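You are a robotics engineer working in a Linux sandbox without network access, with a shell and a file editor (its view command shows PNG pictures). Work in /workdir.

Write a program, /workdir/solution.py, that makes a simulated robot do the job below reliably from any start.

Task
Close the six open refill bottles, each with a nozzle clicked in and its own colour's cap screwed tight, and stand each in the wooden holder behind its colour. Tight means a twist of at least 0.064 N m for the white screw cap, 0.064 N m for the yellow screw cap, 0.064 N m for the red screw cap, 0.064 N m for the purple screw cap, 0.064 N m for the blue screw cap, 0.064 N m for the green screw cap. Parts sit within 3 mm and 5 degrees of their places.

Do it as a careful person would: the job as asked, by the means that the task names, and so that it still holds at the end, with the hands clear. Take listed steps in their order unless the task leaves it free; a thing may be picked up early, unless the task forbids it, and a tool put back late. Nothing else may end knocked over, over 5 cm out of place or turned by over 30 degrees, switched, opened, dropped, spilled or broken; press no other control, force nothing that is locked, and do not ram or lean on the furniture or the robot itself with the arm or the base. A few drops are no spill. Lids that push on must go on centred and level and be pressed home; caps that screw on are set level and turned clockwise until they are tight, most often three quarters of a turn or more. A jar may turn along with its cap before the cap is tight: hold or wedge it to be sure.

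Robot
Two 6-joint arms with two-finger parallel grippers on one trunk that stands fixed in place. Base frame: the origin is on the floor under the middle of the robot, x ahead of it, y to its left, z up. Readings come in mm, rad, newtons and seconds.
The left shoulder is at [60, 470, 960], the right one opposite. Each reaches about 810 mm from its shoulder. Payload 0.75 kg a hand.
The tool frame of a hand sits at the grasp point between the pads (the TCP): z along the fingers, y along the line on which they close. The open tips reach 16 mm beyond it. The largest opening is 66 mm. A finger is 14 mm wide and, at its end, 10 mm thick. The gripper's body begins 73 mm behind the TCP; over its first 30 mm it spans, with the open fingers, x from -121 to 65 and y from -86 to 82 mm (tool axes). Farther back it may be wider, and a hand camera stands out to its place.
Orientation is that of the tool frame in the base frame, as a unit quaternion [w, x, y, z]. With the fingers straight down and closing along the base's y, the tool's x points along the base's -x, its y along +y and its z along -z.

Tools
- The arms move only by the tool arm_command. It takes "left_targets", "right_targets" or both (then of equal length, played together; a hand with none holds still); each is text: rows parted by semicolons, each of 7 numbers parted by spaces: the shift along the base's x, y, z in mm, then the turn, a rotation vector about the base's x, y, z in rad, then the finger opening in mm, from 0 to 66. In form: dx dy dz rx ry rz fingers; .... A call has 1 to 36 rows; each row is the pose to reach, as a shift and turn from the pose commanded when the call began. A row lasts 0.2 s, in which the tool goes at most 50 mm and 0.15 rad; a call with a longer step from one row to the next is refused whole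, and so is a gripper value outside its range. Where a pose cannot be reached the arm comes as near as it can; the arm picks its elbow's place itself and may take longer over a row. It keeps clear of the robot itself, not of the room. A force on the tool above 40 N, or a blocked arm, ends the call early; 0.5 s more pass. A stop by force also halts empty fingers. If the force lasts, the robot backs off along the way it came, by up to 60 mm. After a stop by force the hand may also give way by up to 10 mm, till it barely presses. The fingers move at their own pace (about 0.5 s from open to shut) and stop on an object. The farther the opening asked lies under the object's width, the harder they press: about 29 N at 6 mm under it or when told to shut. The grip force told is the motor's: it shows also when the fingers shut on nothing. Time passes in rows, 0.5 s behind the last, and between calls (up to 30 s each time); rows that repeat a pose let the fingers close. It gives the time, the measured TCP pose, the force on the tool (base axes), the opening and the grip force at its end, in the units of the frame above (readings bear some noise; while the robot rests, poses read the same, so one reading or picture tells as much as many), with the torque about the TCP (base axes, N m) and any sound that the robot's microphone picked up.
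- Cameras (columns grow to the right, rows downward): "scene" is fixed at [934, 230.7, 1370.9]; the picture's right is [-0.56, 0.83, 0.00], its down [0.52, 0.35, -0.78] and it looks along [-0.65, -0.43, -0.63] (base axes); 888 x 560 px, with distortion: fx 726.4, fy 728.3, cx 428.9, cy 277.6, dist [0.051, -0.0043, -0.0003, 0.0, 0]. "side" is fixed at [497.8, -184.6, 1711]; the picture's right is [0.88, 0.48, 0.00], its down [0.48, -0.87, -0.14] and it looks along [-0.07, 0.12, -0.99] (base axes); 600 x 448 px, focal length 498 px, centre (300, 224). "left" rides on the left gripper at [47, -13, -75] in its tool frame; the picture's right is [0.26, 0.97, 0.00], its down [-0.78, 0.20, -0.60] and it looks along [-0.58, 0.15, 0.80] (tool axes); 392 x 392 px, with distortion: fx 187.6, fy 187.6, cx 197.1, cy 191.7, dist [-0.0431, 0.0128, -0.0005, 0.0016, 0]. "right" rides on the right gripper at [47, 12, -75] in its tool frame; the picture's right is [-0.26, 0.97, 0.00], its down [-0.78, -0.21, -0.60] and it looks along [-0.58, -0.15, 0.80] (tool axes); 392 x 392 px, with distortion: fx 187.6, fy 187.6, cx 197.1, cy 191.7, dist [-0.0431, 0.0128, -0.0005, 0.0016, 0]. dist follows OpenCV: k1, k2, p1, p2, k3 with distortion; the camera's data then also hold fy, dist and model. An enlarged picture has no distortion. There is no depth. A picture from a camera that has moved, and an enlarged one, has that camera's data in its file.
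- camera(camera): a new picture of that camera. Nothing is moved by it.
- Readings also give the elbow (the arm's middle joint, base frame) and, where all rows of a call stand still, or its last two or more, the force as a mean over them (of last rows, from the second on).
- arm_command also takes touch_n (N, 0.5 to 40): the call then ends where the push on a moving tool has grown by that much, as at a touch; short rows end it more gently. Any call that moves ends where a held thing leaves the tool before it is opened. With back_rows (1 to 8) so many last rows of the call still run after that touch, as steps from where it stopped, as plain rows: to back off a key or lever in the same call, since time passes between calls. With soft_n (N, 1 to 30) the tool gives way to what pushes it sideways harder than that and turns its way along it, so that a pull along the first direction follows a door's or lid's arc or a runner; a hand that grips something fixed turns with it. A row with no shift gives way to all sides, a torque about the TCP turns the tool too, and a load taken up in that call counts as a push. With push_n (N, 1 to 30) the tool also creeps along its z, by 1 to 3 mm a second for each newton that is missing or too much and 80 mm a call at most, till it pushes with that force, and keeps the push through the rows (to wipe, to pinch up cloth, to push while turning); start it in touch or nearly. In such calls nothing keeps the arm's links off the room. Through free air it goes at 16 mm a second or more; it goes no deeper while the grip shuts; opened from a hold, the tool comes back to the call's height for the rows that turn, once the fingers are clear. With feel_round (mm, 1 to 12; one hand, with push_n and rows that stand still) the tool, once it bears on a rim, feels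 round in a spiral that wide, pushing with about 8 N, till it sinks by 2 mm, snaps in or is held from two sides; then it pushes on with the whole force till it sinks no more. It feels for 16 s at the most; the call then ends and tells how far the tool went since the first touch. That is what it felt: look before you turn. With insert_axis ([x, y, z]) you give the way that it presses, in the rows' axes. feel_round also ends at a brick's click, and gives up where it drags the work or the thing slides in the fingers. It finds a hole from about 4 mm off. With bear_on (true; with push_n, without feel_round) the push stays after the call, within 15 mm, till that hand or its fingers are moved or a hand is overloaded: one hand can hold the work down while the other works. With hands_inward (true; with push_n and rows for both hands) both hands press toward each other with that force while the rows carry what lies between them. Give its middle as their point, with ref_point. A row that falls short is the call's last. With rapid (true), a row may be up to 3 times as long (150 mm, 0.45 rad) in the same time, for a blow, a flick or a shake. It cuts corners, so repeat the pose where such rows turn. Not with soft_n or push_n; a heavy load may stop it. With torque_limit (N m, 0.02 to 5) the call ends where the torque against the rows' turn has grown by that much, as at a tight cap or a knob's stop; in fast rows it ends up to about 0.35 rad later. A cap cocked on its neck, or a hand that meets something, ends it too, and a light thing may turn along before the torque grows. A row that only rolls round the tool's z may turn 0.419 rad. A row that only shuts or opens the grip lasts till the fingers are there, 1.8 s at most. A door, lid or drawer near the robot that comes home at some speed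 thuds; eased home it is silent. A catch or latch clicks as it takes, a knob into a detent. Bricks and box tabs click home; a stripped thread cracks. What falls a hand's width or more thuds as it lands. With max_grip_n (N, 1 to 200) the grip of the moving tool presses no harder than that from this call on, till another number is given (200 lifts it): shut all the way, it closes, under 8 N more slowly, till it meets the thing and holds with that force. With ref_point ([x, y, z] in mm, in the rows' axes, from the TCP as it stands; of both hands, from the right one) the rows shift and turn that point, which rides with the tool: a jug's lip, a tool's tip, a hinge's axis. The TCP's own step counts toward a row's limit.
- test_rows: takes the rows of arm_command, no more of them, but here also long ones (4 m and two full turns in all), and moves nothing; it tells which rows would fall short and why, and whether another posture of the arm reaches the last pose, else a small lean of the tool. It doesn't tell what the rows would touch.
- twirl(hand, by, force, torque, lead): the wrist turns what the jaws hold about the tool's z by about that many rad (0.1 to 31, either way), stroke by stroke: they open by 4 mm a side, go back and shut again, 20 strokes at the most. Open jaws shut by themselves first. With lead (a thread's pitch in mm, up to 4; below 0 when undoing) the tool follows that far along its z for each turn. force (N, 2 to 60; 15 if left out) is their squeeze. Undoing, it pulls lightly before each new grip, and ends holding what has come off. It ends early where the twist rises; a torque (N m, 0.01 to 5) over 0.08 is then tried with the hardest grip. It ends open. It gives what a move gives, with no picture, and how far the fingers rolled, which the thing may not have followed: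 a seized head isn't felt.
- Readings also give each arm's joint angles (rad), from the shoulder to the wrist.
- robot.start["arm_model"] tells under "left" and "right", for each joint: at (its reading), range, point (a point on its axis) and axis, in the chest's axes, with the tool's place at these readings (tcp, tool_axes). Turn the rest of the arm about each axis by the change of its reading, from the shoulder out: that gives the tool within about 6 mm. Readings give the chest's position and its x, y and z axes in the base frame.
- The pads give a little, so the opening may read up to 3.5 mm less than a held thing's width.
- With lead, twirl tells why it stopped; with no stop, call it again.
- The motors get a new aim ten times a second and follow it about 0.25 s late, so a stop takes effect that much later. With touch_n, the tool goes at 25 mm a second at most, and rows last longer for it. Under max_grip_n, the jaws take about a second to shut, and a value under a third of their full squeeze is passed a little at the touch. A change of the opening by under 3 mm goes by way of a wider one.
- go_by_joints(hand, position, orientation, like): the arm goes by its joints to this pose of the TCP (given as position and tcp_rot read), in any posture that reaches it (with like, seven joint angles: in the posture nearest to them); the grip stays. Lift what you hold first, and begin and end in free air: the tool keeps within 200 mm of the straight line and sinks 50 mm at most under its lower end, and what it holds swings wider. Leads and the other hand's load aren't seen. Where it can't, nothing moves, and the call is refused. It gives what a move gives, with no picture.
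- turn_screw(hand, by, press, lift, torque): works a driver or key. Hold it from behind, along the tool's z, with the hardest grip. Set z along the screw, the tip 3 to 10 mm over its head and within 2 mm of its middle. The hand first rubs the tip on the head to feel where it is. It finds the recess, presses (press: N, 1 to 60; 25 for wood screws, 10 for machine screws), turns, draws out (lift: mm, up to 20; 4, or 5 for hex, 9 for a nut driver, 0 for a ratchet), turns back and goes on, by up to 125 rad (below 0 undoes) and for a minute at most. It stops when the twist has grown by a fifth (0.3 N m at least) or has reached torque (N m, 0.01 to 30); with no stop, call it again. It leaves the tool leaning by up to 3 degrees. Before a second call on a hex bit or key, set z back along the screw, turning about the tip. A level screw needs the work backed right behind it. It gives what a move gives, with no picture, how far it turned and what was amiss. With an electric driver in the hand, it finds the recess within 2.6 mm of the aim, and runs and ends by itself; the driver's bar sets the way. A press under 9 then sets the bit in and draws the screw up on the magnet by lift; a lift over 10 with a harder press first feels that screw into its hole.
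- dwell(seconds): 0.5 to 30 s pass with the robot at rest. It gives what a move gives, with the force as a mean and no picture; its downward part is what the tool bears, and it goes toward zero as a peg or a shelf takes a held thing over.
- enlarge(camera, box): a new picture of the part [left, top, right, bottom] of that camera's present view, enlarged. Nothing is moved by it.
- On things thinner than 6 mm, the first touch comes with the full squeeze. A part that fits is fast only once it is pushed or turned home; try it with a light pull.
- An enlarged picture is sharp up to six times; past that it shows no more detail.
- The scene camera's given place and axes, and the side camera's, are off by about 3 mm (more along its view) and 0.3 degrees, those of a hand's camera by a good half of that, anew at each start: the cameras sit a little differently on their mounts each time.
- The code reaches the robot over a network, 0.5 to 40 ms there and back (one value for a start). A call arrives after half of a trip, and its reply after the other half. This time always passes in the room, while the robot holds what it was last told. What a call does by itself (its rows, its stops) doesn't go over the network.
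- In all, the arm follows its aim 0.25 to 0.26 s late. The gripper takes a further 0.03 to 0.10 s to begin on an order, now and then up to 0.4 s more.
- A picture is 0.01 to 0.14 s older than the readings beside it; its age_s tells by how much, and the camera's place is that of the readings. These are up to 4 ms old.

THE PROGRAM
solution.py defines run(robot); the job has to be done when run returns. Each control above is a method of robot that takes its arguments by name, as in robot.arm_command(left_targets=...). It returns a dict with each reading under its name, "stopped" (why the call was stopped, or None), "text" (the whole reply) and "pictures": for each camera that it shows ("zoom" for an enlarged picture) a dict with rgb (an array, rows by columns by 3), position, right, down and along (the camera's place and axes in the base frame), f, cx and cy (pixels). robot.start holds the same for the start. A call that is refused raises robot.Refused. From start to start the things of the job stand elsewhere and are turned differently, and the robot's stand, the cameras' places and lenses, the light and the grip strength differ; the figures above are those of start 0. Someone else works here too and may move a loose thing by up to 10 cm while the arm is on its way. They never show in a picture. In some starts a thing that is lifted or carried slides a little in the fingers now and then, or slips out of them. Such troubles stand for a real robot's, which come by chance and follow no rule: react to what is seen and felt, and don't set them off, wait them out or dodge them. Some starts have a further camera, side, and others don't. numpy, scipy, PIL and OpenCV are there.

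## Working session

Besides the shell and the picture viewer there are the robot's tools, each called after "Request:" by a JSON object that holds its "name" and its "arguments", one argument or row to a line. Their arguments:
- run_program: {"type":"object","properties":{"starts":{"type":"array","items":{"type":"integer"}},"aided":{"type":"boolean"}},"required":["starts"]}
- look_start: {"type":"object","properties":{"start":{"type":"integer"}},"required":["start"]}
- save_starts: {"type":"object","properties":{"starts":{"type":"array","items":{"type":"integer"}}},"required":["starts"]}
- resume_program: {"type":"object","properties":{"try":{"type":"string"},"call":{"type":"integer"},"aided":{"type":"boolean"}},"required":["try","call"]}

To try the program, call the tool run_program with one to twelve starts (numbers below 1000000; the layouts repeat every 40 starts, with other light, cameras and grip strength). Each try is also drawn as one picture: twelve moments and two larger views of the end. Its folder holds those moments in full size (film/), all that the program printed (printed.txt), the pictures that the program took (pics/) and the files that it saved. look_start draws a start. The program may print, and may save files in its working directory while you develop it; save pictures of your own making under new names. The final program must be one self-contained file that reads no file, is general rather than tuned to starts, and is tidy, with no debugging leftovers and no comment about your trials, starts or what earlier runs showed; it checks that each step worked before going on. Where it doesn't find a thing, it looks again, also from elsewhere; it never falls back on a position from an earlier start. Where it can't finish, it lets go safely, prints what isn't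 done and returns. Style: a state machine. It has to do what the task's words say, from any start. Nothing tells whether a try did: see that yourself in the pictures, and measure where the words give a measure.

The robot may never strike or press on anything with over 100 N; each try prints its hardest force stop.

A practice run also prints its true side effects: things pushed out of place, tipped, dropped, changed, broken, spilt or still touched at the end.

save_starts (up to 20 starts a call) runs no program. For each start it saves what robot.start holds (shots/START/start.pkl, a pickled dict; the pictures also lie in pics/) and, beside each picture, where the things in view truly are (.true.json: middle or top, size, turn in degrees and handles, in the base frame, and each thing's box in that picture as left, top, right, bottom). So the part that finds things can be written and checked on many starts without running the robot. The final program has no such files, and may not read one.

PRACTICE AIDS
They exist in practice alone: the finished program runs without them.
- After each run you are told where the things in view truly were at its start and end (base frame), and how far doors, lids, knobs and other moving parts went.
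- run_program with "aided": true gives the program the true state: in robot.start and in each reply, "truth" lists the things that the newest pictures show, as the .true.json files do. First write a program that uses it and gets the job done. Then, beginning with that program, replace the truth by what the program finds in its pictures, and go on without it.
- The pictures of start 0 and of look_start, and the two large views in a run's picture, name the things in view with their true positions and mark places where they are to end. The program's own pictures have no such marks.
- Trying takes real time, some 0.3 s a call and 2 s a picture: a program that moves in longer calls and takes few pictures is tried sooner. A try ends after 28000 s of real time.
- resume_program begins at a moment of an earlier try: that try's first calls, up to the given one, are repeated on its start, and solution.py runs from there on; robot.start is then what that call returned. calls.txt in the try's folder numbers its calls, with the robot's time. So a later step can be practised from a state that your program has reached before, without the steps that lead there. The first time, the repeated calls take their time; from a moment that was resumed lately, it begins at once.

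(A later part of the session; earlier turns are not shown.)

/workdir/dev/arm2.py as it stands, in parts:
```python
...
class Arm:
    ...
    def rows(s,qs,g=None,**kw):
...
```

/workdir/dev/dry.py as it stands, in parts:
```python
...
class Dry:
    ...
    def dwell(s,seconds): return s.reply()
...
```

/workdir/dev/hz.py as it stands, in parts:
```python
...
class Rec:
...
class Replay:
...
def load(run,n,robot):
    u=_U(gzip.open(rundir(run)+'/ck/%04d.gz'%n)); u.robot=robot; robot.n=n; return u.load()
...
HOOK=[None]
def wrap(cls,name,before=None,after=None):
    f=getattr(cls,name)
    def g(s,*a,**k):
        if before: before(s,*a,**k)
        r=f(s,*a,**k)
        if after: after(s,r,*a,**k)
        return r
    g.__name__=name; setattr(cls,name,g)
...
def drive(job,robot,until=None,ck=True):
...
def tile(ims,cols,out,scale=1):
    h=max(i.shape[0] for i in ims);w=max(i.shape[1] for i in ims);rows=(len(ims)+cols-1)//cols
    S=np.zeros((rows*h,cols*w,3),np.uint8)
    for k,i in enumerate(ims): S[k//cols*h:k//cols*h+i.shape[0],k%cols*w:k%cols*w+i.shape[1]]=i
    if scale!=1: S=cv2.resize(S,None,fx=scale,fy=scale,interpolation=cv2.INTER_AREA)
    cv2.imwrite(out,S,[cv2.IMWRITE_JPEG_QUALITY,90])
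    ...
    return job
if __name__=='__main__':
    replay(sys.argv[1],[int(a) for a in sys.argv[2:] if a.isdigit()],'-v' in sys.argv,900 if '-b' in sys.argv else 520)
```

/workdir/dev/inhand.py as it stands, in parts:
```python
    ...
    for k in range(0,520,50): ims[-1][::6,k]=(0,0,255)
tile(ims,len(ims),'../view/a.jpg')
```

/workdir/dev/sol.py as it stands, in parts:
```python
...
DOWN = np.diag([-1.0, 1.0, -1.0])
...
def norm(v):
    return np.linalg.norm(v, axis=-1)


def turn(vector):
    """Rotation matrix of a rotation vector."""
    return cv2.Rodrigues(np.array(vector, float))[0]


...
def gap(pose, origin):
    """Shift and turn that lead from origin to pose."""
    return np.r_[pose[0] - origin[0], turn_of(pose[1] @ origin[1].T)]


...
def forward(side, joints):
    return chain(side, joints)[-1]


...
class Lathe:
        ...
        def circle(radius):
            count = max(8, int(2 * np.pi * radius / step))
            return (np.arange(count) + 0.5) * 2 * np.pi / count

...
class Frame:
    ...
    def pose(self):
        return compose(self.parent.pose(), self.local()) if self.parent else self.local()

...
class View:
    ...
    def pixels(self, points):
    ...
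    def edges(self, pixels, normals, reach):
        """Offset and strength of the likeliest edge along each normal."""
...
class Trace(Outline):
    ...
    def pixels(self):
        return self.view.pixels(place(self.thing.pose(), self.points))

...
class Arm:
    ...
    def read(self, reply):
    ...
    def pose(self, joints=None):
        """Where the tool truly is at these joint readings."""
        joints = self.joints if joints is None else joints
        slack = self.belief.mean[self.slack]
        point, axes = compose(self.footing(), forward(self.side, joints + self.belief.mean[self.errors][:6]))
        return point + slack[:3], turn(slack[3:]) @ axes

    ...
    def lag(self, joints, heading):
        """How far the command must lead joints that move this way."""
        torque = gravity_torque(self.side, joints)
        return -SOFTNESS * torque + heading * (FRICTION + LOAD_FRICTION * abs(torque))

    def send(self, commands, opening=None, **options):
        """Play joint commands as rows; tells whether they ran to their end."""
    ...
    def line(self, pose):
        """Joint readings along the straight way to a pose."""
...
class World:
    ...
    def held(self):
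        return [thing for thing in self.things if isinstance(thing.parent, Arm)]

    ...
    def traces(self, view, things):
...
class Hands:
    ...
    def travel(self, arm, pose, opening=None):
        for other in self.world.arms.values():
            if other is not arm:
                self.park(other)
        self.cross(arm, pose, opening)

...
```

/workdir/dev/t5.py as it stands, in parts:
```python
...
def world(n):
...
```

View /workdir/view/a.jpg

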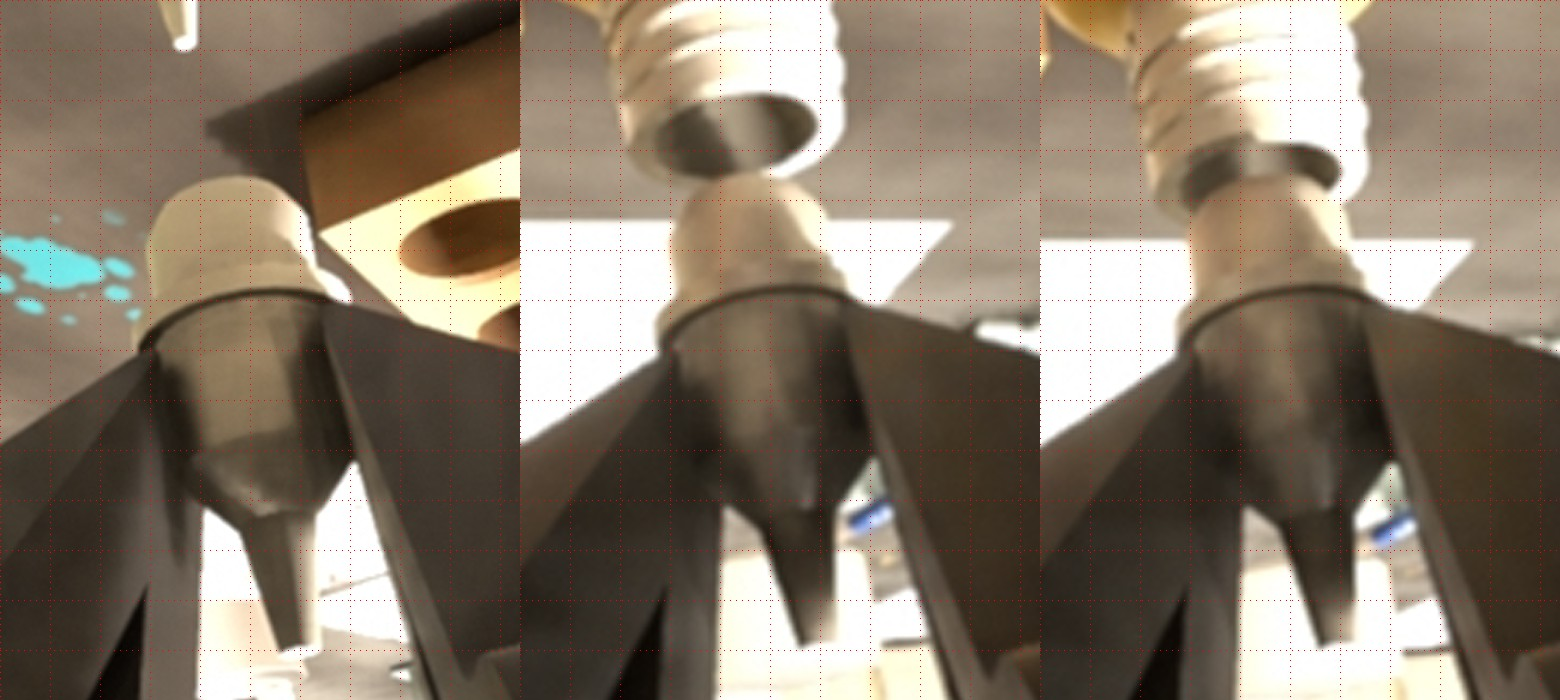

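```bash
cd /workdir/dev && cat > prof2.py <<'EOF'
from hz import *
def offsets(view,tr,reach=0.7):
    o,s=view.edges(tr.pixels(),tr.normals,max(2,reach*tr.scale)); return o/tr.scale,s
if __name__=='__main__':
  R=Replay('020',42); job=load('020',28,R); rows=[]; ims=[]
  def hook(W,v,fits):
    if W.robot.n==42:
        t=W.held()[0]; keep=W.belief.mean.copy(); W.belief.mean[t.part][3:]=0
    for tr in W.traces(v,[t for t in W.things if t.kind=='nozzle']):
        if tr.scale>2.3:
            o,s=offsets(v,tr); rows.extend(zip(tr.points[:,2],norm(tr.points[:,:2]),o,s,[W.robot.n]*len(o)))
    if W.robot.n in(37,42):
        im=cv2.resize(v.rgb[...,::-1],None,fx=4,fy=4,interpolation=cv2.INTER_CUBIC)
        for tr in W.traces(v,[t for t in W.things if t.kind=='nozzle']):
            for u in tr.pixels(): cv2.circle(im,tuple(np.round(((u+0.5)*4-0.5)*8).astype(int).tolist()),10,(255,0,255),-1,cv2.LINE_AA,3)
        ims.append(im[380:1300,450:1150])
  HOOK[0]=hook; drive(job,R,ck=False); tile(ims,2,'../view/a.jpg')
  A=np.array(rows)
  for lo,hi in zip([-1,.1,2.4,7.1,7.3,9.1,9.4,13,17.7,17.9,20,22,26,30.6],[.1,2.4,7.1,7.3,9.1,9.4,13,17.7,17.9,20,22,26,30.6,31]):
    m=(A[:,0]>lo)&(A[:,0]<=hi)&(A[:,3]>25); print(lo,hi,m.sum(),np.percentile(A[m,2],[25,50,75]) if m.any() else '')
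EOF
python3 prof2.py
```

```text
-1 0.1 14 [-0.17 -0.16 -0.15]
0.1 2.4 6 [-0.02  0.07  0.11]
2.4 7.1 7 [-0.06 -0.04  0.02]
7.1 7.3 327 [-0.09  0.    0.08]
7.3 9.1 58 [-0.14 -0.08 -0.01]
9.1 9.4 172 [-0.34 -0.27 -0.19]
9.4 13 109 [0.05 0.17 0.32]
13 17.7 168 [0.09 0.14 0.24]
17.7 17.9 130 [-0.03  0.05  0.12]
17.9 20 125 [-0.01  0.1   0.14]
20 22 83 [0.12 0.17 0.27]
22 26 170 [0.12 0.24 0.36]
26 30.6 193 [-0.    0.1   0.22]
30.6 31 77 [-0.42 -0.36 -0.28]
```

View /workdir/view/a.jpg

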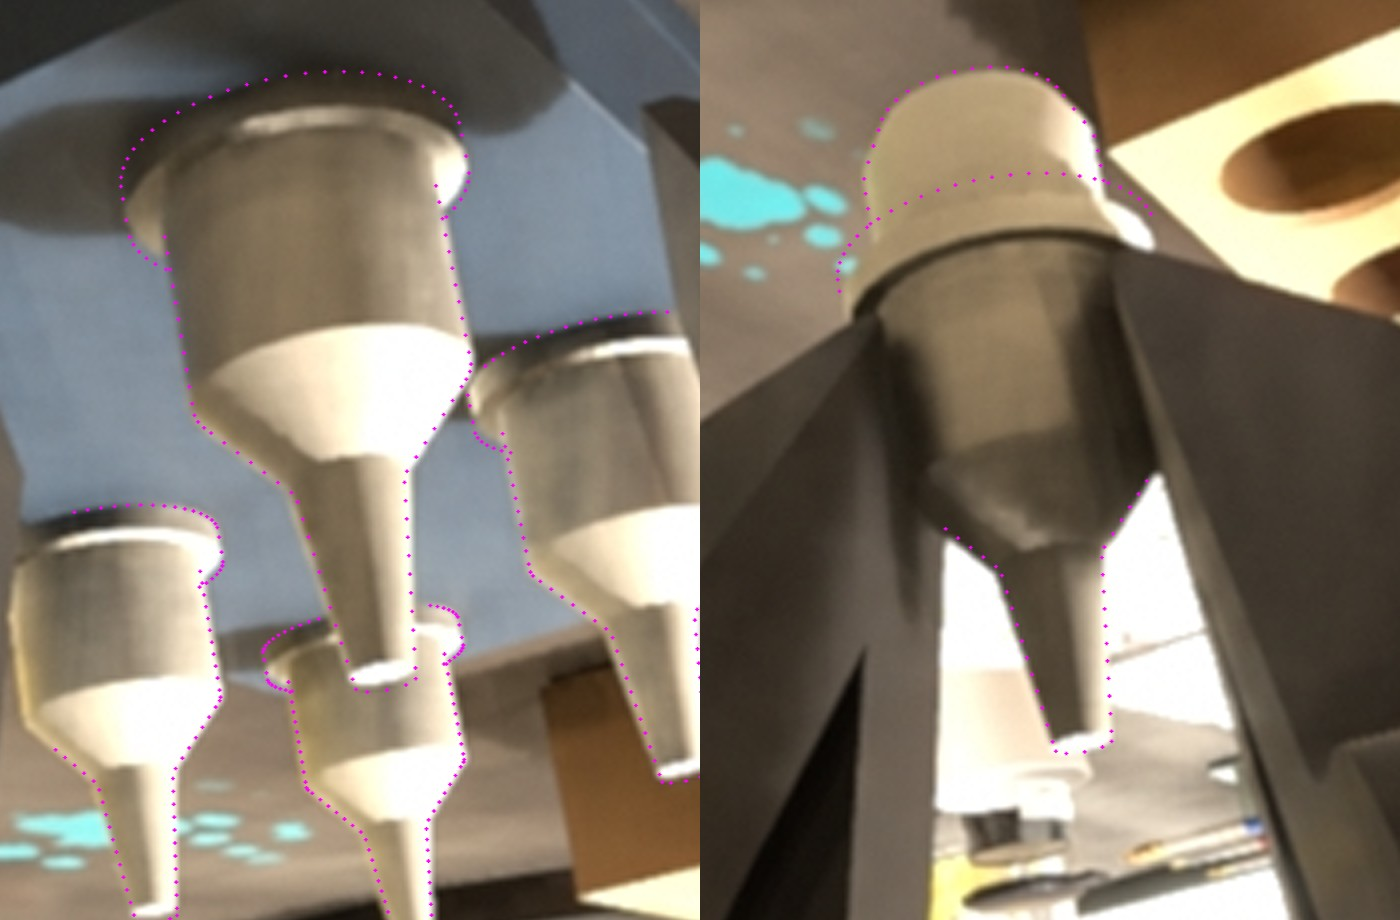

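```bash
cd /workdir/dev && cat > hunt.py <<'EOF'
from hz import *
run,ck,lo,hi=sys.argv[1],*map(int,sys.argv[2:5])
R=Replay(run,hi); job=load(run,ck,R); tgt=[None]
def b(s,path,*a,**k): tgt[0]=path[-1]; s._c0=s.command.copy(); s._j0=s.joints.copy()
def a(s,r,path,*x,**k):
    if R.n>=lo: print(R.n,'want',((tgt[0]-s._j0)*1e3).round(1),'dcmd',((s.command-s._c0)*1e3).round(1),'moved',((s.joints-s._j0)*1e3).round(1),'lag',((s.command-s.joints-s.lag(s.joints,0))*1e3).round(1),'miss',gap(s.pose(),s.pose(tgt[0]))[:3])
wrap(Arm,'follow',b,a); drive(job,R,ck=False)
EOF
python3 hunt.py 020 28 29 60
```

```text
29 want [-485.5   85.8  388.1  851.4 -527.6 -544.5] dcmd [-485.5   85.8  397.1  857.5 -533.  -544.5] moved [-483.7   91.6  372.8  841.7 -525.2 -535.8] lag [ -4.4  10.2  13.6  10.6  -1.5 -11.8] miss [2.99 0.12 0.66]
32 want [   0.7  130.    11.5   94.2  -72.4 -139.6] dcmd [   0.7  129.6    5.1   93.6  -71.9 -139.6] moved [   3.2  126.9   19.8   95.7  -76.  -138.5] lag [-4.4 16.4 -8.2  4.8  3.4 -6.8] miss [-2.    1.03 -0.69]
34 want [  0.4  63.6 -25.5  23.4 -21.4 -40.7] dcmd [  0.4  63.4 -26.   23.2 -21.3 -40.7] moved [  2.8  66.4 -32.5  18.7 -19.9 -31.5] lag [-3.8 15.7 -6.8  4.6  2.5 -9. ] miss [1.08 0.95 0.07]
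35 want [-2.3 -2.8  7.1  4.7 -1.6 -9.3] dcmd [ -2.3 -31.1  14.3   4.7  -1.6  -9.3] moved [ -1.7   1.    6.1  14.4  -2.3 -24.2] lag [ -4.3 -16.5   1.3  -5.2   3.2   6. ] miss [ 0.52  1.01 -0.85]
36 want [-0.5 -3.8  0.9 -9.7  0.7 15. ] dcmd [ -0.5  -3.8   0.9 -14.2   6.1  21. ] moved [  0.2  -3.6   2.4 -14.8  -2.6  21.9] lag [ -5.  -16.6  -0.2  -4.5  11.9   5. ] miss [-0.54 -0.46 -1.08]
38 want [ 1.7  2.8 -6.8  1.7  3.7 -1.9] dcmd [  5.3  31.1 -14.    6.2   3.7  -7.3] moved [  2.3   2.7 -10.3   4.3   5.5   2.4] lag [  0.3  14.8 -10.   -7.1  10.8   1.5] miss [1.14 0.75 1.32]
39 want [-0.7  0.2  3.6 -2.6 -1.8 -4.4] dcmd [-4.3  0.2 10.8 -7.1 -7.2 -4.4] moved [-1.   4.5 -1.5 -6.7  2.2 -4.1] lag [-2.9 10.5  2.2 -7.5  1.4  1.2] miss [ 0.09 -0.1  -1.06]
41 want [  -0.6 -196.7  -27.3 -135.3  141.7  219.8] dcmd [  -0.6 -226.6  -35.6 -134.2  146.5  225.8] moved [  -0.7 -202.6  -20.9 -131.9  138.1  225.8] lag [ -3.5 -14.8 -11.1  -6.   11.5   1.3] miss [-0.61  0.06  1.36]
43 want [  935.5   397.8  -713.  -1184.7  -322.   2212.5] dcmd [  939.5   425.3  -714.7 -1195.3  -324.9  2212.7] moved [  943.9   407.6  -734.  -1193.4  -301.5  2212.6] lag [-5.6 12.   3.6 -0.1 -7.7  6.2] miss [-2.46  2.93 -0.05]
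46 want [  -1.4    2.9  103.7  -90.3 -130.9  103.4] dcmd [  -5.     2.9  111.9  -90.3 -136.9  103.4] moved [  -7.2    6.8   88.4  -80.  -126.2   95.1] lag [ -3.6  11.6  18.7  -6.9 -13.6   8.9] miss [ 3.98 -0.36  2.71]
47 want [  5.7  -3.9  15.2 -10.1  -4.7   8.1] dcmd [  9.3 -36.5  15.3 -10.2  -4.7   8.1] moved [  4.4   0.3  14.3 -15.1  -8.4  12.3] lag [  1.3 -25.3  19.6  -1.8 -10.    4.7] miss [ 1.06 -0.38 -1.91]
51 want [ 0.8  5.9 -3.  -0.6 -0.5 -1. ] dcmd [  0.8  35.  -10.2  -0.6  -0.5  -6.4] moved [ 0.2  1.8 -3.9  0.  -3.9 -3.9] lag [ 0.7 10.9  6.9  3.4 -3.8 -4.7] miss [0.74 0.85 3.62]
52 want [ 0.6  4.1  0.9 -0.6  3.4  2.9] dcmd [ 0.6  4.1  8.1 -0.6  8.8  8.3] moved [ 1.1  0.3  5.2 -4.4  5.6  6.8] lag [ 0.2 14.7  9.8  7.3 -0.6 -3.2] miss [-0.38 -0.76  0.78]
55 want [-1.2  5.6 -8.8  5.3 -0.5 -7.7] dcmd [ -4.8   5.6 -16.    9.8  -5.9 -13.1] moved [ -1.   11.8 -17.2  12.6   6.8 -12.7] lag [ -4.5  10.4   5.9   9.4 -11.   -9.8] miss [-0.12  0.25 -1.95]
56 want [-0.2 -6.2  8.4 -7.2 -7.3  4.9] dcmd [ -0.2 -38.9  15.6 -11.7  -7.3  10.3] moved [ -1.6  -8.6  14.4  -7.9 -11.9  10.3] lag [ -3.2 -20.    7.1   5.5  -6.4  -9.7] miss [ 0.19 -0.82 -0.33]
57 want [ 1.4  2.4 -6.1  0.7  4.6 -5.4] dcmd [  5.   35.  -13.3   5.1  10.  -10.8] moved [ 3.7  0.2 -6.4  2.7  8.8 -9.9] lag [ -2.   14.8   0.2   8.   -5.2 -10.6] miss [-1.35  0.7   1.06]
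58 want [-2.4  2.1  0.3 -2.  -4.2  4.5] dcmd [-6.   2.1  0.3 -6.5 -9.6  9.9] moved [-2.   5.  -3.5  0.1 -5.2 -0.4] lag [-5.9 12.   3.9  1.4 -9.6 -0.4] miss [ 0.01  0.86 -0.4 ]
59 want [-0.3 -2.9  3.8 -2.1  1.   4.8] dcmd [ -0.3 -35.5  11.   -2.1   6.4   4.8] moved [-1.4 -2.7  7.7 -4.8  1.5 10.5] lag [ -4.8 -20.8   7.1   4.   -4.8  -6.1] miss [ 0.2  -1.44 -1.69]
60 want [-0.   8.   2.  -7.8 -8.9  9.1] dcmd [ -0.   40.7   2.1  -7.8 -14.3   9.1] moved [ -1.5   2.7   5.9 -11.8 -20.1   8.4] lag [-3.3 17.1  3.3  7.9  1.  -5.4] miss [1.18 0.75 3.48]
```

```bash
cd /workdir && cat > solution.py <<'EOF'
import sys; sys.path.insert(0,'/workdir/dev')
from hz import *
def run(robot):
    robot=Rec(robot); job=load('020',40,robot); A=job.world.arms['right']; rng=np.random.default_rng(1); out=[]
    for goal in ([500,60,905],[480,-250,905]):
        R=turn(Z*0.9)@turn(-Y*0.7)@DOWN if goal[1]>0 else DOWN
        job.hands.travel(A,(np.array(goal,float),R)); base=A.command.copy()
        for rows in (1,5):
            for k in range(36):
                d=rng.normal(size=6)*[3,10,5,5,5,5]*1e-3*(rng.random(6)<0.7)-0.15*(A.command-base)
                c0=A.command.copy(); j0=A.joints.copy(); A.send([c0+d*(i+1)/rows for i in range(rows)]); j1=A.joints.copy()
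                raw=np.delete(robot.last['right_joint angles'],2)
                j2=None
                if k%4==0: A.read(robot._r.dwell(seconds=1.5)); j2=A.joints.copy()
                out.append((goal[1],rows,c0,A.command.copy(),j0,j1,j2,raw))
    pickle.dump(out,open('fine.pkl','wb'))
EOF
ls runs/020_start0/ck; sed -n 38,42p runs/020_start0/calls.txt
```

```text
0000.gz
0003.gz
0028.gz
0040.gz
0068.gz
38 58.0 s arm_command
39 58.8 s arm_command
40 59.7 s arm_command
41 61.3 s arm_command
42 61.3 s enlarge
```

Request:
{"name": "resume_program", "arguments": {
  "try": "020_start0",
  "call": 40,
  "aided": true
}}

```text
start 0: the program ran to its end; ended at 303 s after 183 calls; force stops 0; side effects: rb red nozzle is still touched; picture: runs/021_start0/film.png
truly, at the start (base frame, mm): wooden bottle holder middle [582.0, -60.0, 762.0], turned -92.0 degrees; white refill bottle middle [497.0, -163.0, 785.0], turned -93.0 degrees; yellow refill bottle middle [502.0, 71.0, 785.0], turned -84.0 degrees; red refill bottle middle [476.0, -318.0, 785.0], turned 101.0 degrees; purple refill bottle middle [496.0, -60.0, 785.0], turned -61.0 degrees; blue refill bottle middle [498.0, -242.0, 785.0], turned -79.0 degrees; green refill bottle middle [513.0, -115.0, 785.0], turned -66.0 degrees; dropper nozzle middle [553.0, -274.0, 770.0], turned -90.0 degrees; white screw cap middle [409.0, -42.0, 770.0], turned -102.0 degrees; dropper nozzle middle [553.0, -308.0, 770.0], turned -90.0 degrees; yellow screw cap middle [451.0, -249.0, 770.0], turned -81.0 degrees; dropper nozzle middle [553.0, -342.0, 770.0], turned -90.0 degrees; red screw cap middle [497.0, 5.0, 770.0], turned -166.0 degrees; dropper nozzle middle [587.0, -274.0, 770.0],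 turned -90.0 degrees; purple screw cap middle [401.0, -325.0, 770.0], turned -96.0 degrees; dropper nozzle middle [587.0, -308.0, 770.0], turned -90.0 degrees
truly, at the end (base frame, mm): wooden bottle holder middle [582.0, -60.0, 762.0], turned -92.0 degrees; white refill bottle middle [497.0, -163.0, 785.0], turned -93.0 degrees; yellow refill bottle middle [502.0, 71.0, 785.0], turned -84.0 degrees; red refill bottle middle [476.0, -318.0, 785.0], turned 101.0 degrees; purple refill bottle middle [496.0, -60.0, 785.0], turned -61.0 degrees; blue refill bottle middle [498.0, -242.0, 785.0], turned -79.0 degrees; green refill bottle middle [513.0, -115.0, 785.0], turned -66.0 degrees; dropper nozzle middle [553.0, -275.0, 770.0], turned -90.0 degrees; white screw cap middle [409.0, -42.0, 770.0], turned -102.0 degrees; dropper nozzle middle [553.0, -309.0, 770.0], turned -90.0 degrees; yellow screw cap middle [451.0, -249.0, 770.0], turned -81.0 degrees; dropper nozzle middle [480.0, -249.0, 908.0], turned -156.0 degrees; red screw cap middle [497.0, 5.0, 770.0], turned -166.0 degrees; dropper nozzle middle [587.0, -275.0, 770.0], turned -90.0 degrees; purple screw cap middle [401.0, -325.0, 770.0], turned -96.0 degrees; dropper nozzle middle [587.0, -309.0, 770.0], turned -90.0 degrees
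```

```bash
cd /workdir/dev && cat > fine.py <<'EOF'
from hz import *
D=pickle.load(open('../runs/021_start0/fine.pkl','rb'))
ims=[]
for y in (60,-250):
  for rows in (1,5):
    S=[d for d in D if d[0]==y and d[1]==rows]
    c0,c1,j0,j1=(np.array([d[k] for d in S])*1e3 for k in (2,3,4,5))
    creep=np.array([d[6]-d[5] for d in S if d[6] is not None])*1e3
    print(y,rows,'q',j1[0]/1e3,'creep rms',np.sqrt((creep**2).mean(0)),'raw diff',np.std([d[7]-d[5] for d in S],0)*1e3)
    lag=c1-j1; lag-=lag.mean(0); print('  lag std',lag.std(0),'range',np.ptp(lag,axis=0))
    for k in range(6):
        im=np.full((260,260,3),255,np.uint8); sc=5 if k==1 else 10
        cv2.line(im,(0,130),(260,130),(200,200,200)); cv2.line(im,(130,0),(130,260),(200,200,200)); cv2.line(im,(0,260),(260,0),(200,200,200)); cv2.rectangle(im,(0,0),(259,259),(0,0,0))
        x=(c1-j0)[:,k]-(c1-j1)[:,k].mean(); m=(j1-j0)[:,k]
        for a,b,d in zip(x,m,(c1-c0)[:,k]): cv2.circle(im,(int(130+a*sc),int(130-b*sc)),3,(0,0,255) if d>1 else (255,0,0) if d<-1 else (0,160,0),-1)
        ims.append(im)
tile(ims,6,'../view/a.jpg')
EOF
python3 fine.py
```

```text
60 1 q [ 0.86  0.91  0.81  0.03  0.81 -0.05] creep rms [0.32 0.51 0.49 0.57 0.2  0.29] raw diff [0.49 0.48 0.47 0.34 0.39 0.37]
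  lag std [1.93 9.2  7.25 4.2  5.55 3.79] range [ 7.91 32.31 26.95 19.83 24.17 16.95]
60 5 q [ 0.85  0.92  0.8   0.03  0.81 -0.07] creep rms [0.16 0.81 0.73 0.36 0.41 0.34] raw diff [0.51 0.56 0.56 0.38 0.44 0.36]
  lag std [ 1.84 11.85  5.33  3.67  5.03  3.86] range [ 8.35 41.07 22.11 18.34 22.6  17.52]
-250 1 q [0.46 0.51 1.36 0.   1.35 0.47] creep rms [0.3  0.69 0.74 0.37 0.74 0.24] raw diff [0.49 0.52 0.51 0.41 0.48 0.37]
  lag std [2.09 8.05 4.82 2.27 4.02 3.39] range [ 8.68 33.18 21.4  11.22 16.18 15.3 ]
-250 5 q [ 0.47  0.48  1.37 -0.01  1.35  0.48] creep rms [0.35 0.7  1.66 1.47 1.14 1.94] raw diff [0.52 0.56 0.47 0.37 0.45 0.3 ]
  lag std [ 1.68 10.66  3.19  2.01  3.45  2.55] range [ 6.26 33.4  15.1   8.54 14.63 10.47]
```

View /workdir/view/a.jpg

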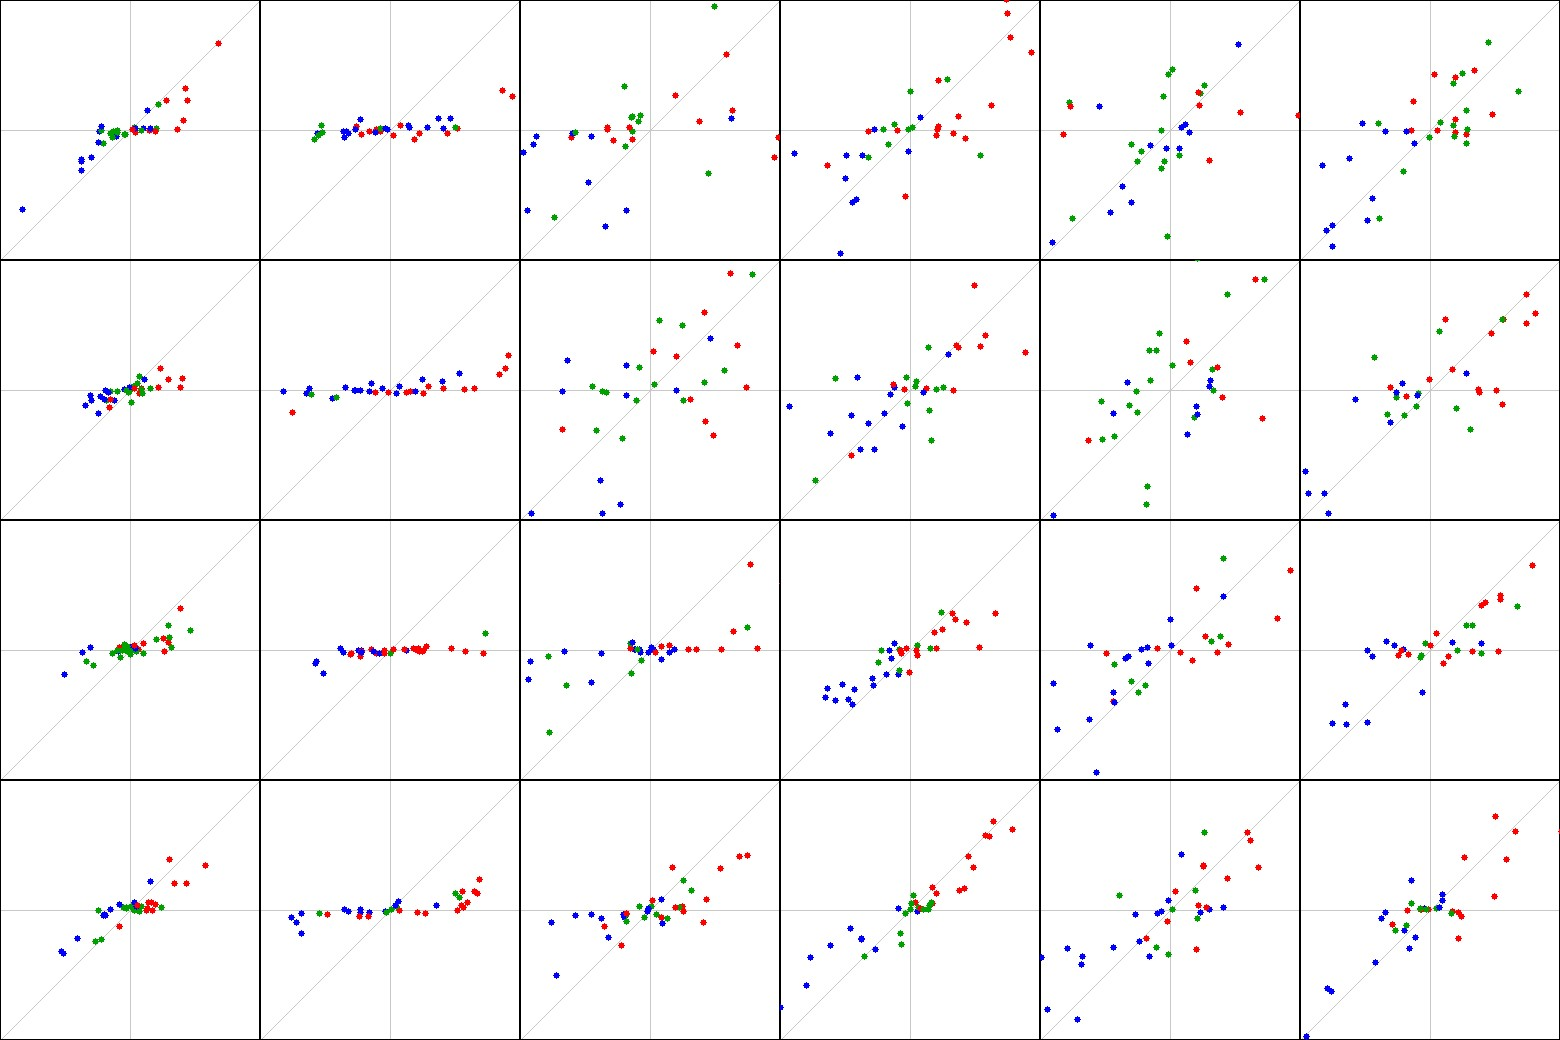

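```bash
cd /workdir/dev && python3 - <<'EOF'
from hz import *
D=pickle.load(open('../runs/021_start0/fine.pkl','rb'))
for y in (60,-250):
    S=[d for d in D if d[0]==y]
    c0,c1,j0,j1=(np.array([d[k] for d in S])*1e3 for k in (2,3,4,5))
    for k in (2,3,4,5):
        A=np.c_[c1-c1.mean(0),np.ones(len(S))]; b=j1[:,k]; w=np.linalg.lstsq(A,b,rcond=None)[0]
        A2=np.c_[c1-c0,(c0-j0)[:,k],np.ones(len(S))]; b2=(j1-j0)[:,k]; w2=np.linalg.lstsq(A2,b2,rcond=None)[0]
        print(y,k,w[:6],'res %.1f'%(A@w-b).std(),'| incr',w2[:7],'res %.1f'%(A2@w2-b2).std())
S=[d for d in D if d[0]==60][:14]
for d in S: print(((d[3]-d[2])*1e3).round(1),((d[5]-d[4])*1e3).round(1),gap(forward('right',d[3]),forward('right',d[2]))[:3])
EOF
```

```text
60 2 [ 0.36 -0.11  1.28 -0.03  0.21 -0.02] res 6.0 | incr [-0.15  0.19  0.78  0.08  0.34 -0.06  0.38] res 4.1
60 3 [ 0.07 -0.01 -0.06  0.99 -0.08 -0.05] res 3.9 | incr [ 0.   -0.02 -0.    0.59  0.   -0.09  0.54] res 3.1
60 4 [-0.14  0.13 -0.23  0.09  0.85  0.17] res 4.6 | incr [ 0.14 -0.14 -0.1  -0.04  0.56  0.06  0.59] res 4.3
60 5 [-0.17 -0.03 -0.07 -0.09  0.08  0.99] res 3.8 | incr [-0.13 -0.01 -0.15  0.16 -0.16  0.66  0.59] res 3.3
-250 2 [-0.5  -0.01  0.75  0.11 -0.02  0.08] res 3.6 | incr [-0.14  0.07  0.37 -0.01  0.03  0.    0.34] res 1.7
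-250 3 [-0.06  0.01 -0.02  0.86 -0.05  0.04] res 2.0 | incr [ 0.06  0.   -0.06  0.65 -0.05  0.    0.7 ] res 1.3
-250 4 [-0.09 -0.01 -0.14  0.04  0.83  0.05] res 3.6 | incr [ 0.11 -0.06 -0.07  0.07  0.59  0.04  0.63] res 2.7
-250 5 [ 0.48 -0.02 -0.07 -0.19  0.1   0.85] res 2.6 | incr [ 0.1  -0.02 -0.01  0.06  0.06  0.71  0.41] res 2.1
[ 0.   8.2  1.7 -6.5  0.   2.2] [-1.4  7.9 -1.  -2.3 -2.1 -0.5] [ 0.21 -1.19 -6.38]
[-2.2 -2.9 -0.2  4.   0.2 -0.3] [-0.1  0.2 -0.1 -0.2 -0.  -1.4] [ 0.84 -0.48  2.07]
[ -7.8 -19.7  -0.2  -1.7  -0.    0.8] [-8.  -0.4  1.4 -7.2 -3.9  8.8] [ 4.89 -2.96 13.64]
[-0.   2.2  0.7  1.2 -0.  -3.8] [-0.1  0.7 -1.7 -0.6  3.7  0.6] [-0.25 -0.06 -1.75]
[ 3.3  1.8 -0.3  0.5  3.6 -2.3] [ -0.2  -0.9   0.9   5.1   2.4 -11.6] [-2.17  1.1  -1.58]
[ 1.2  1.6 -0.2 -5.1  0.4  0.5] [-0.   0.1  1.3 -4.8 -2.6  0.4] [-0.12 -0.03 -1.05]
[ 0.8  8.8  1.1  1.2 -2.4  0.4] [ 2.6 -0.7  0.3 -6.6  0.3  4.6] [-0.72  0.29 -6.24]
[ 3.4  6.8 -3.6  1.   1.9  2.7] [ 3.   0.3 -0.6 -2.6  3.7  5.6] [-1.84  1.63 -3.41]
[-0.2 -1.  -7.   2.5 -3.8 -0. ] [ 0.3  2.3 -8.   7.8 -5.7  0.7] [1.18 1.65 4.08]
[ 5.5 -2.  -2.2  1.2 -1.   4.2] [ 4.1  0.6 -5.3 -0.8  6.1  2.8] [-2.56  3.09  2.42]
[  4.  -15.8 -10.8   3.4  12.9  -0.7] [ 0.9 -0.2 -1.4 11.6  1.8 -8.9] [-2.11  2.62 13.91]
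[-2.4  4.6  2.3 -4.4 -3.4 -5.3] [ 0.1 -0.3 -0.8 -2.5 -0.3 -1.3] [ 1.73 -1.54 -3.73]
[ 0.7 -3.1  2.8  2.6 -1.3 -5.6] [ 0.2  0.1  0.2 -0.1 -1.9 -6.8] [-0.78  0.41  1.12]
[-2.1 17.9 -3.5  0.9 -1.1  1.1] [ 0.1 -0.6 -0.3  0.5  0.6 -0.2] [  1.06  -0.81 -10.73]
```

```bash
cd /workdir && cat > solution.py <<'EOF'
import sys; sys.path.insert(0,'/workdir/dev')
from hz import *
def run(robot):
    robot=Rec(robot); job=load('020',40,robot); A=job.world.arms['right']; out=[]
    job.hands.travel(A,(np.array([500,60,905.]),turn(Z*0.9)@turn(-Y*0.7)@DOWN)); base=A.command.copy(); ref=A.joints.copy()
    f=open('out.txt','w')
    def go(tag,d,**k):
        A.send([base+np.array(d)*1e-3],**k); print(tag,d,((A.joints-ref)*1e3).round(1),gap(forward('right',A.joints),forward('right',ref))[:3],file=f)
    for i in range(4): go('zero',[0]*6)
    for i in range(6): go('tiny',[0,0,0,0,0,0.05*(i%2*2-1)])
    for i in range(8): go('sh',[0,2*(i%2*2-1),0,0,0,0])
    for i in range(8): go('sh',[0,-10*(i%2),0,0,0,0])
    for i in range(12): go('w4',[0,0,0,0,1.5*i,0])
    for i in range(12): go('w3',[0,0,0,1.5*i,16.5,0])
EOF
```

```text
(no output)
```

Request:
{"name": "resume_program", "arguments": {
  "try": "020_start0",
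  "call": 40
}}

```text
start 0: the program ran to its end; ended at 101 s after 52 calls; force stops 0; side effects: rb red nozzle is still touched; picture: runs/022_start0/film.png
truly, at the start (base frame, mm): wooden bottle holder middle [582.0, -60.0, 762.0], turned -92.0 degrees; white refill bottle middle [497.0, -163.0, 785.0], turned -93.0 degrees; yellow refill bottle middle [502.0, 71.0, 785.0], turned -84.0 degrees; red refill bottle middle [476.0, -318.0, 785.0], turned 101.0 degrees; purple refill bottle middle [496.0, -60.0, 785.0], turned -61.0 degrees; blue refill bottle middle [498.0, -242.0, 785.0], turned -79.0 degrees; green refill bottle middle [513.0, -115.0, 785.0], turned -66.0 degrees; dropper nozzle middle [553.0, -274.0, 770.0], turned -90.0 degrees; white screw cap middle [409.0, -42.0, 770.0], turned -102.0 degrees; dropper nozzle middle [553.0, -308.0, 770.0], turned -90.0 degrees; yellow screw cap middle [451.0, -249.0, 770.0], turned -81.0 degrees; dropper nozzle middle [553.0, -342.0, 770.0], turned -90.0 degrees; red screw cap middle [497.0, 5.0, 770.0], turned -166.0 degrees; dropper nozzle middle [587.0, -274.0, 770.0], turned -90.0 degrees; purple screw cap middle [401.0, -325.0, 770.0], turned -96.0 degrees; dropper nozzle middle [587.0, -308.0, 770.0], turned -90.0 degrees
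truly, at the end (base frame, mm): wooden bottle holder middle [582.0, -60.0, 762.0], turned -92.0 degrees; white refill bottle middle [497.0, -163.0, 785.0], turned -93.0 degrees; yellow refill bottle middle [502.0, 71.0, 785.0], turned -84.0 degrees; red refill bottle middle [476.0, -318.0, 785.0], turned 101.0 degrees; purple refill bottle middle [496.0, -60.0, 785.0], turned -61.0 degrees; blue refill bottle middle [498.0, -242.0, 785.0], turned -79.0 degrees; green refill bottle middle [513.0, -115.0, 785.0], turned -66.0 degrees; dropper nozzle middle [553.0, -275.0, 770.0], turned -90.0 degrees; white screw cap middle [409.0, -42.0, 770.0], turned -102.0 degrees; dropper nozzle middle [553.0, -309.0, 770.0], turned -90.0 degrees; yellow screw cap middle [451.0, -249.0, 770.0], turned -81.0 degrees; dropper nozzle middle [501.0, 61.0, 885.0], turned -110.0 degrees; red screw cap middle [497.0, 5.0, 770.0], turned -166.0 degrees; dropper nozzle middle [587.0, -275.0, 770.0], turned -90.0 degrees; purple screw cap middle [401.0, -325.0, 770.0], turned -96.0 degrees; dropper nozzle middle [587.0, -309.0, 770.0], turned -90.0 degrees
```

```bash
cd /workdir && cat runs/022_start0/out.txt
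```

```text
zero [0, 0, 0, 0, 0, 0] [-2.5  2.2 -3.7 -3.5  0.1  2.1] [ 2.06 -0.96  0.02]
zero [0, 0, 0, 0, 0, 0] [-2.6  2.1 -3.9 -3.6  0.   2.1] [ 2.14 -0.97  0.12]
zero [0, 0, 0, 0, 0, 0] [-2.6  2.1 -3.9 -3.6  0.   2.1] [ 2.14 -0.97  0.12]
zero [0, 0, 0, 0, 0, 0] [-2.7  2.6 -4.5 -3.6  0.1  2. ] [ 2.26 -0.95  0.07]
tiny [0, 0, 0, 0, 0, -0.05] [-2.7  3.1 -5.6 -3.6  0.7  2. ] [ 2.31 -0.89  0.08]
tiny [0, 0, 0, 0, 0, 0.05] [-2.7  3.3 -5.8 -3.6  0.5  2. ] [ 2.37 -0.83  0.09]
tiny [0, 0, 0, 0, 0, -0.05] [-2.7  3.4 -5.8 -3.6  0.4  2. ] [ 2.37 -0.84 -0.01]
tiny [0, 0, 0, 0, 0, 0.05] [-2.8  3.5 -6.  -3.6  0.3  2. ] [ 2.45 -0.85 -0.01]
tiny [0, 0, 0, 0, 0, -0.05] [-2.8  3.5 -6.  -3.6  0.3  2. ] [ 2.45 -0.85 -0.01]
tiny [0, 0, 0, 0, 0, 0.05] [-2.9  3.9 -6.6 -3.6  0.5  2. ] [ 2.55 -0.84 -0.  ]
sh [0, -2, 0, 0, 0, 0] [ -3.    8.2 -18.5  -3.6   8.7   2. ] [ 3.13 -0.27  1.  ]
sh [0, 2, 0, 0, 0, 0] [ -3.    7.9 -17.9  -3.6   7.7   2. ] [ 3.17 -0.22  1.07]
sh [0, -2, 0, 0, 0, 0] [ -2.9   8.6 -19.1  -4.9   8.2   2.4] [ 3.3  -0.19  0.99]
sh [0, 2, 0, 0, 0, 0] [ -3.2   7.7 -14.4  -3.7   0.2   1.6] [3.64 0.08 0.68]
sh [0, -2, 0, 0, 0, 0] [ -5.    8.7 -16.1  -4.7   3.9   3. ] [ 4.46 -1.06  0.21]
sh [0, 2, 0, 0, 0, 0] [ -5.2   8.4 -15.1  -3.5   2.9   2.5] [ 4.43 -1.07  0.09]
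sh [0, -2, 0, 0, 0, 0] [ -5.    8.9 -15.6  -4.7   5.2   2.3] [ 4.26 -1.31 -0.28]
sh [0, 2, 0, 0, 0, 0] [ -5.    9.3 -16.1  -4.7   5.4   2.3] [ 4.3  -1.27 -0.33]
sh [0, 0, 0, 0, 0, 0] [ -5.   10.  -17.5  -4.7   5.8   2.3] [ 4.41 -1.16 -0.32]
sh [0, -10, 0, 0, 0, 0] [ -5.1   9.7 -18.1  -3.5   5.1   2.6] [ 4.5  -0.91  0.19]
sh [0, 0, 0, 0, 0, 0] [ -7.    9.3 -17.7   0.6  -1.7  -1.7] [ 5.73 -0.58  1.11]
sh [0, -10, 0, 0, 0, 0] [ -6.9  10.9 -25.3   0.4  14.   -1.5] [ 4.91 -1.32  1.4 ]
sh [0, 0, 0, 0, 0, 0] [ -6.9  10.2 -23.3   1.9   3.7  -1.7] [ 5.66 -0.24  2.21]
sh [0, -10, 0, 0, 0, 0] [ -6.4  10.1 -22.6   1.7   7.6  -1.9] [ 4.91 -0.6   1.58]
sh [0, 0, 0, 0, 0, 0] [ -6.6  10.3 -17.7  -3.1   4.5  -1.9] [ 5.22 -1.54 -0.31]
sh [0, -10, 0, 0, 0, 0] [ -6.5  10.3 -17.5  -3.1   7.4  -2.5] [ 4.84 -1.88 -0.7 ]
w4 [0, 0, 0, 0, 0.0, 0] [ -6.5   9.5 -13.6  -1.6  -1.8  -2.6] [ 5.17 -1.18 -0.67]
w4 [0, 0, 0, 0, 1.5, 0] [-7.1  8.6 -6.3 -0.3 -6.1 -3.5] [ 4.88 -1.9  -2.61]
w4 [0, 0, 0, 0, 3.0, 0] [-6.9  9.5 -7.6  3.5 -0.1 -5.1] [ 3.86 -2.02 -3.32]
w4 [0, 0, 0, 0, 4.5, 0] [-6.9  9.6 -7.5  3.5 -0.2 -5.1] [ 3.86 -2.02 -3.41]
w4 [0, 0, 0, 0, 6.0, 0] [-7.   9.6 -7.4  3.5 -0.1 -5.2] [ 3.87 -2.1  -3.51]
w4 [0, 0, 0, 0, 7.5, 0] [-7.   9.7 -7.3  3.5 -0.2 -5.2] [ 3.87 -2.1  -3.6 ]
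w4 [0, 0, 0, 0, 9.0, 0] [ -6.9  10.8 -13.3  -1.2  13.9  -4.5] [ 3.51 -3.31 -3.5 ]
w4 [0, 0, 0, 0, 10.5, 0] [ -6.9  10.3 -12.8  -1.5  12.5  -4.6] [ 3.68 -3.23 -3.21]
w4 [0, 0, 0, 0, 12.0, 0] [ -6.9  10.4 -12.8  -1.5  12.4  -4.6] [ 3.68 -3.24 -3.31]
w4 [0, 0, 0, 0, 13.5, 0] [ -6.9  10.6 -12.8  -1.5  12.4  -4.6] [ 3.67 -3.24 -3.4 ]
w4 [0, 0, 0, 0, 15.0, 0] [-6.8 10.1 -5.5 -1.2  7.7 -4.6] [ 3.12 -3.68 -5.52]
w4 [0, 0, 0, 0, 16.5, 0] [ -6.9  11.  -10.    0.5  19.9  -4.9] [ 2.2 -4.4 -5.7]
w3 [0, 0, 0, 0.0, 16.5, 0] [ -6.9  11.5 -11.5   0.5  21.1  -4.9] [ 2.26 -4.34 -5.53]
w3 [0, 0, 0, 1.5, 16.5, 0] [ -6.9  11.5 -11.5   0.5  21.1  -4.9] [ 2.26 -4.34 -5.53]
w3 [0, 0, 0, 3.0, 16.5, 0] [ -6.9  12.1 -12.9   0.5  21.6  -4.9] [ 2.38 -4.22 -5.42]
w3 [0, 0, 0, 4.5, 16.5, 0] [ -7.1  11.9 -12.9   1.1  21.6  -5.1] [ 2.38 -4.22 -5.33]
w3 [0, 0, 0, 6.0, 16.5, 0] [-7.1 10.5 -7.7 11.3 13.7 -7.8] [ 1.52 -3.02 -5.5 ]
w3 [0, 0, 0, 7.5, 16.5, 0] [-7.7 10.6 -7.6 12.8 13.7 -8.4] [ 1.64 -3.14 -5.6 ]
w3 [0, 0, 0, 9.0, 16.5, 0] [-7.7 11.6 -9.1 12.8 14.4 -8.4] [ 1.72 -3.05 -5.73]
w3 [0, 0, 0, 10.5, 16.5, 0] [-7.6 10.7 -7.3 12.8 13.8 -8.4] [ 1.57 -3.2  -5.79]
w3 [0, 0, 0, 12.0, 16.5, 0] [-7.6 10.7 -7.3 12.8 13.8 -8.4] [ 1.57 -3.2  -5.79]
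w3 [0, 0, 0, 13.5, 16.5, 0] [-7.4 10.5 -6.4  7.4 12.8  1.9] [ 2.02 -3.63 -6.01]
w3 [0, 0, 0, 15.0, 16.5, 0] [-7.7 10.1 -1.1  7.7 10.4  2.1] [ 1.71 -4.24 -7.6 ]
w3 [0, 0, 0, 16.5, 16.5, 0] [-7.7 10.6 -2.2  7.7 11.   2.1] [ 1.76 -4.19 -7.6 ]
```

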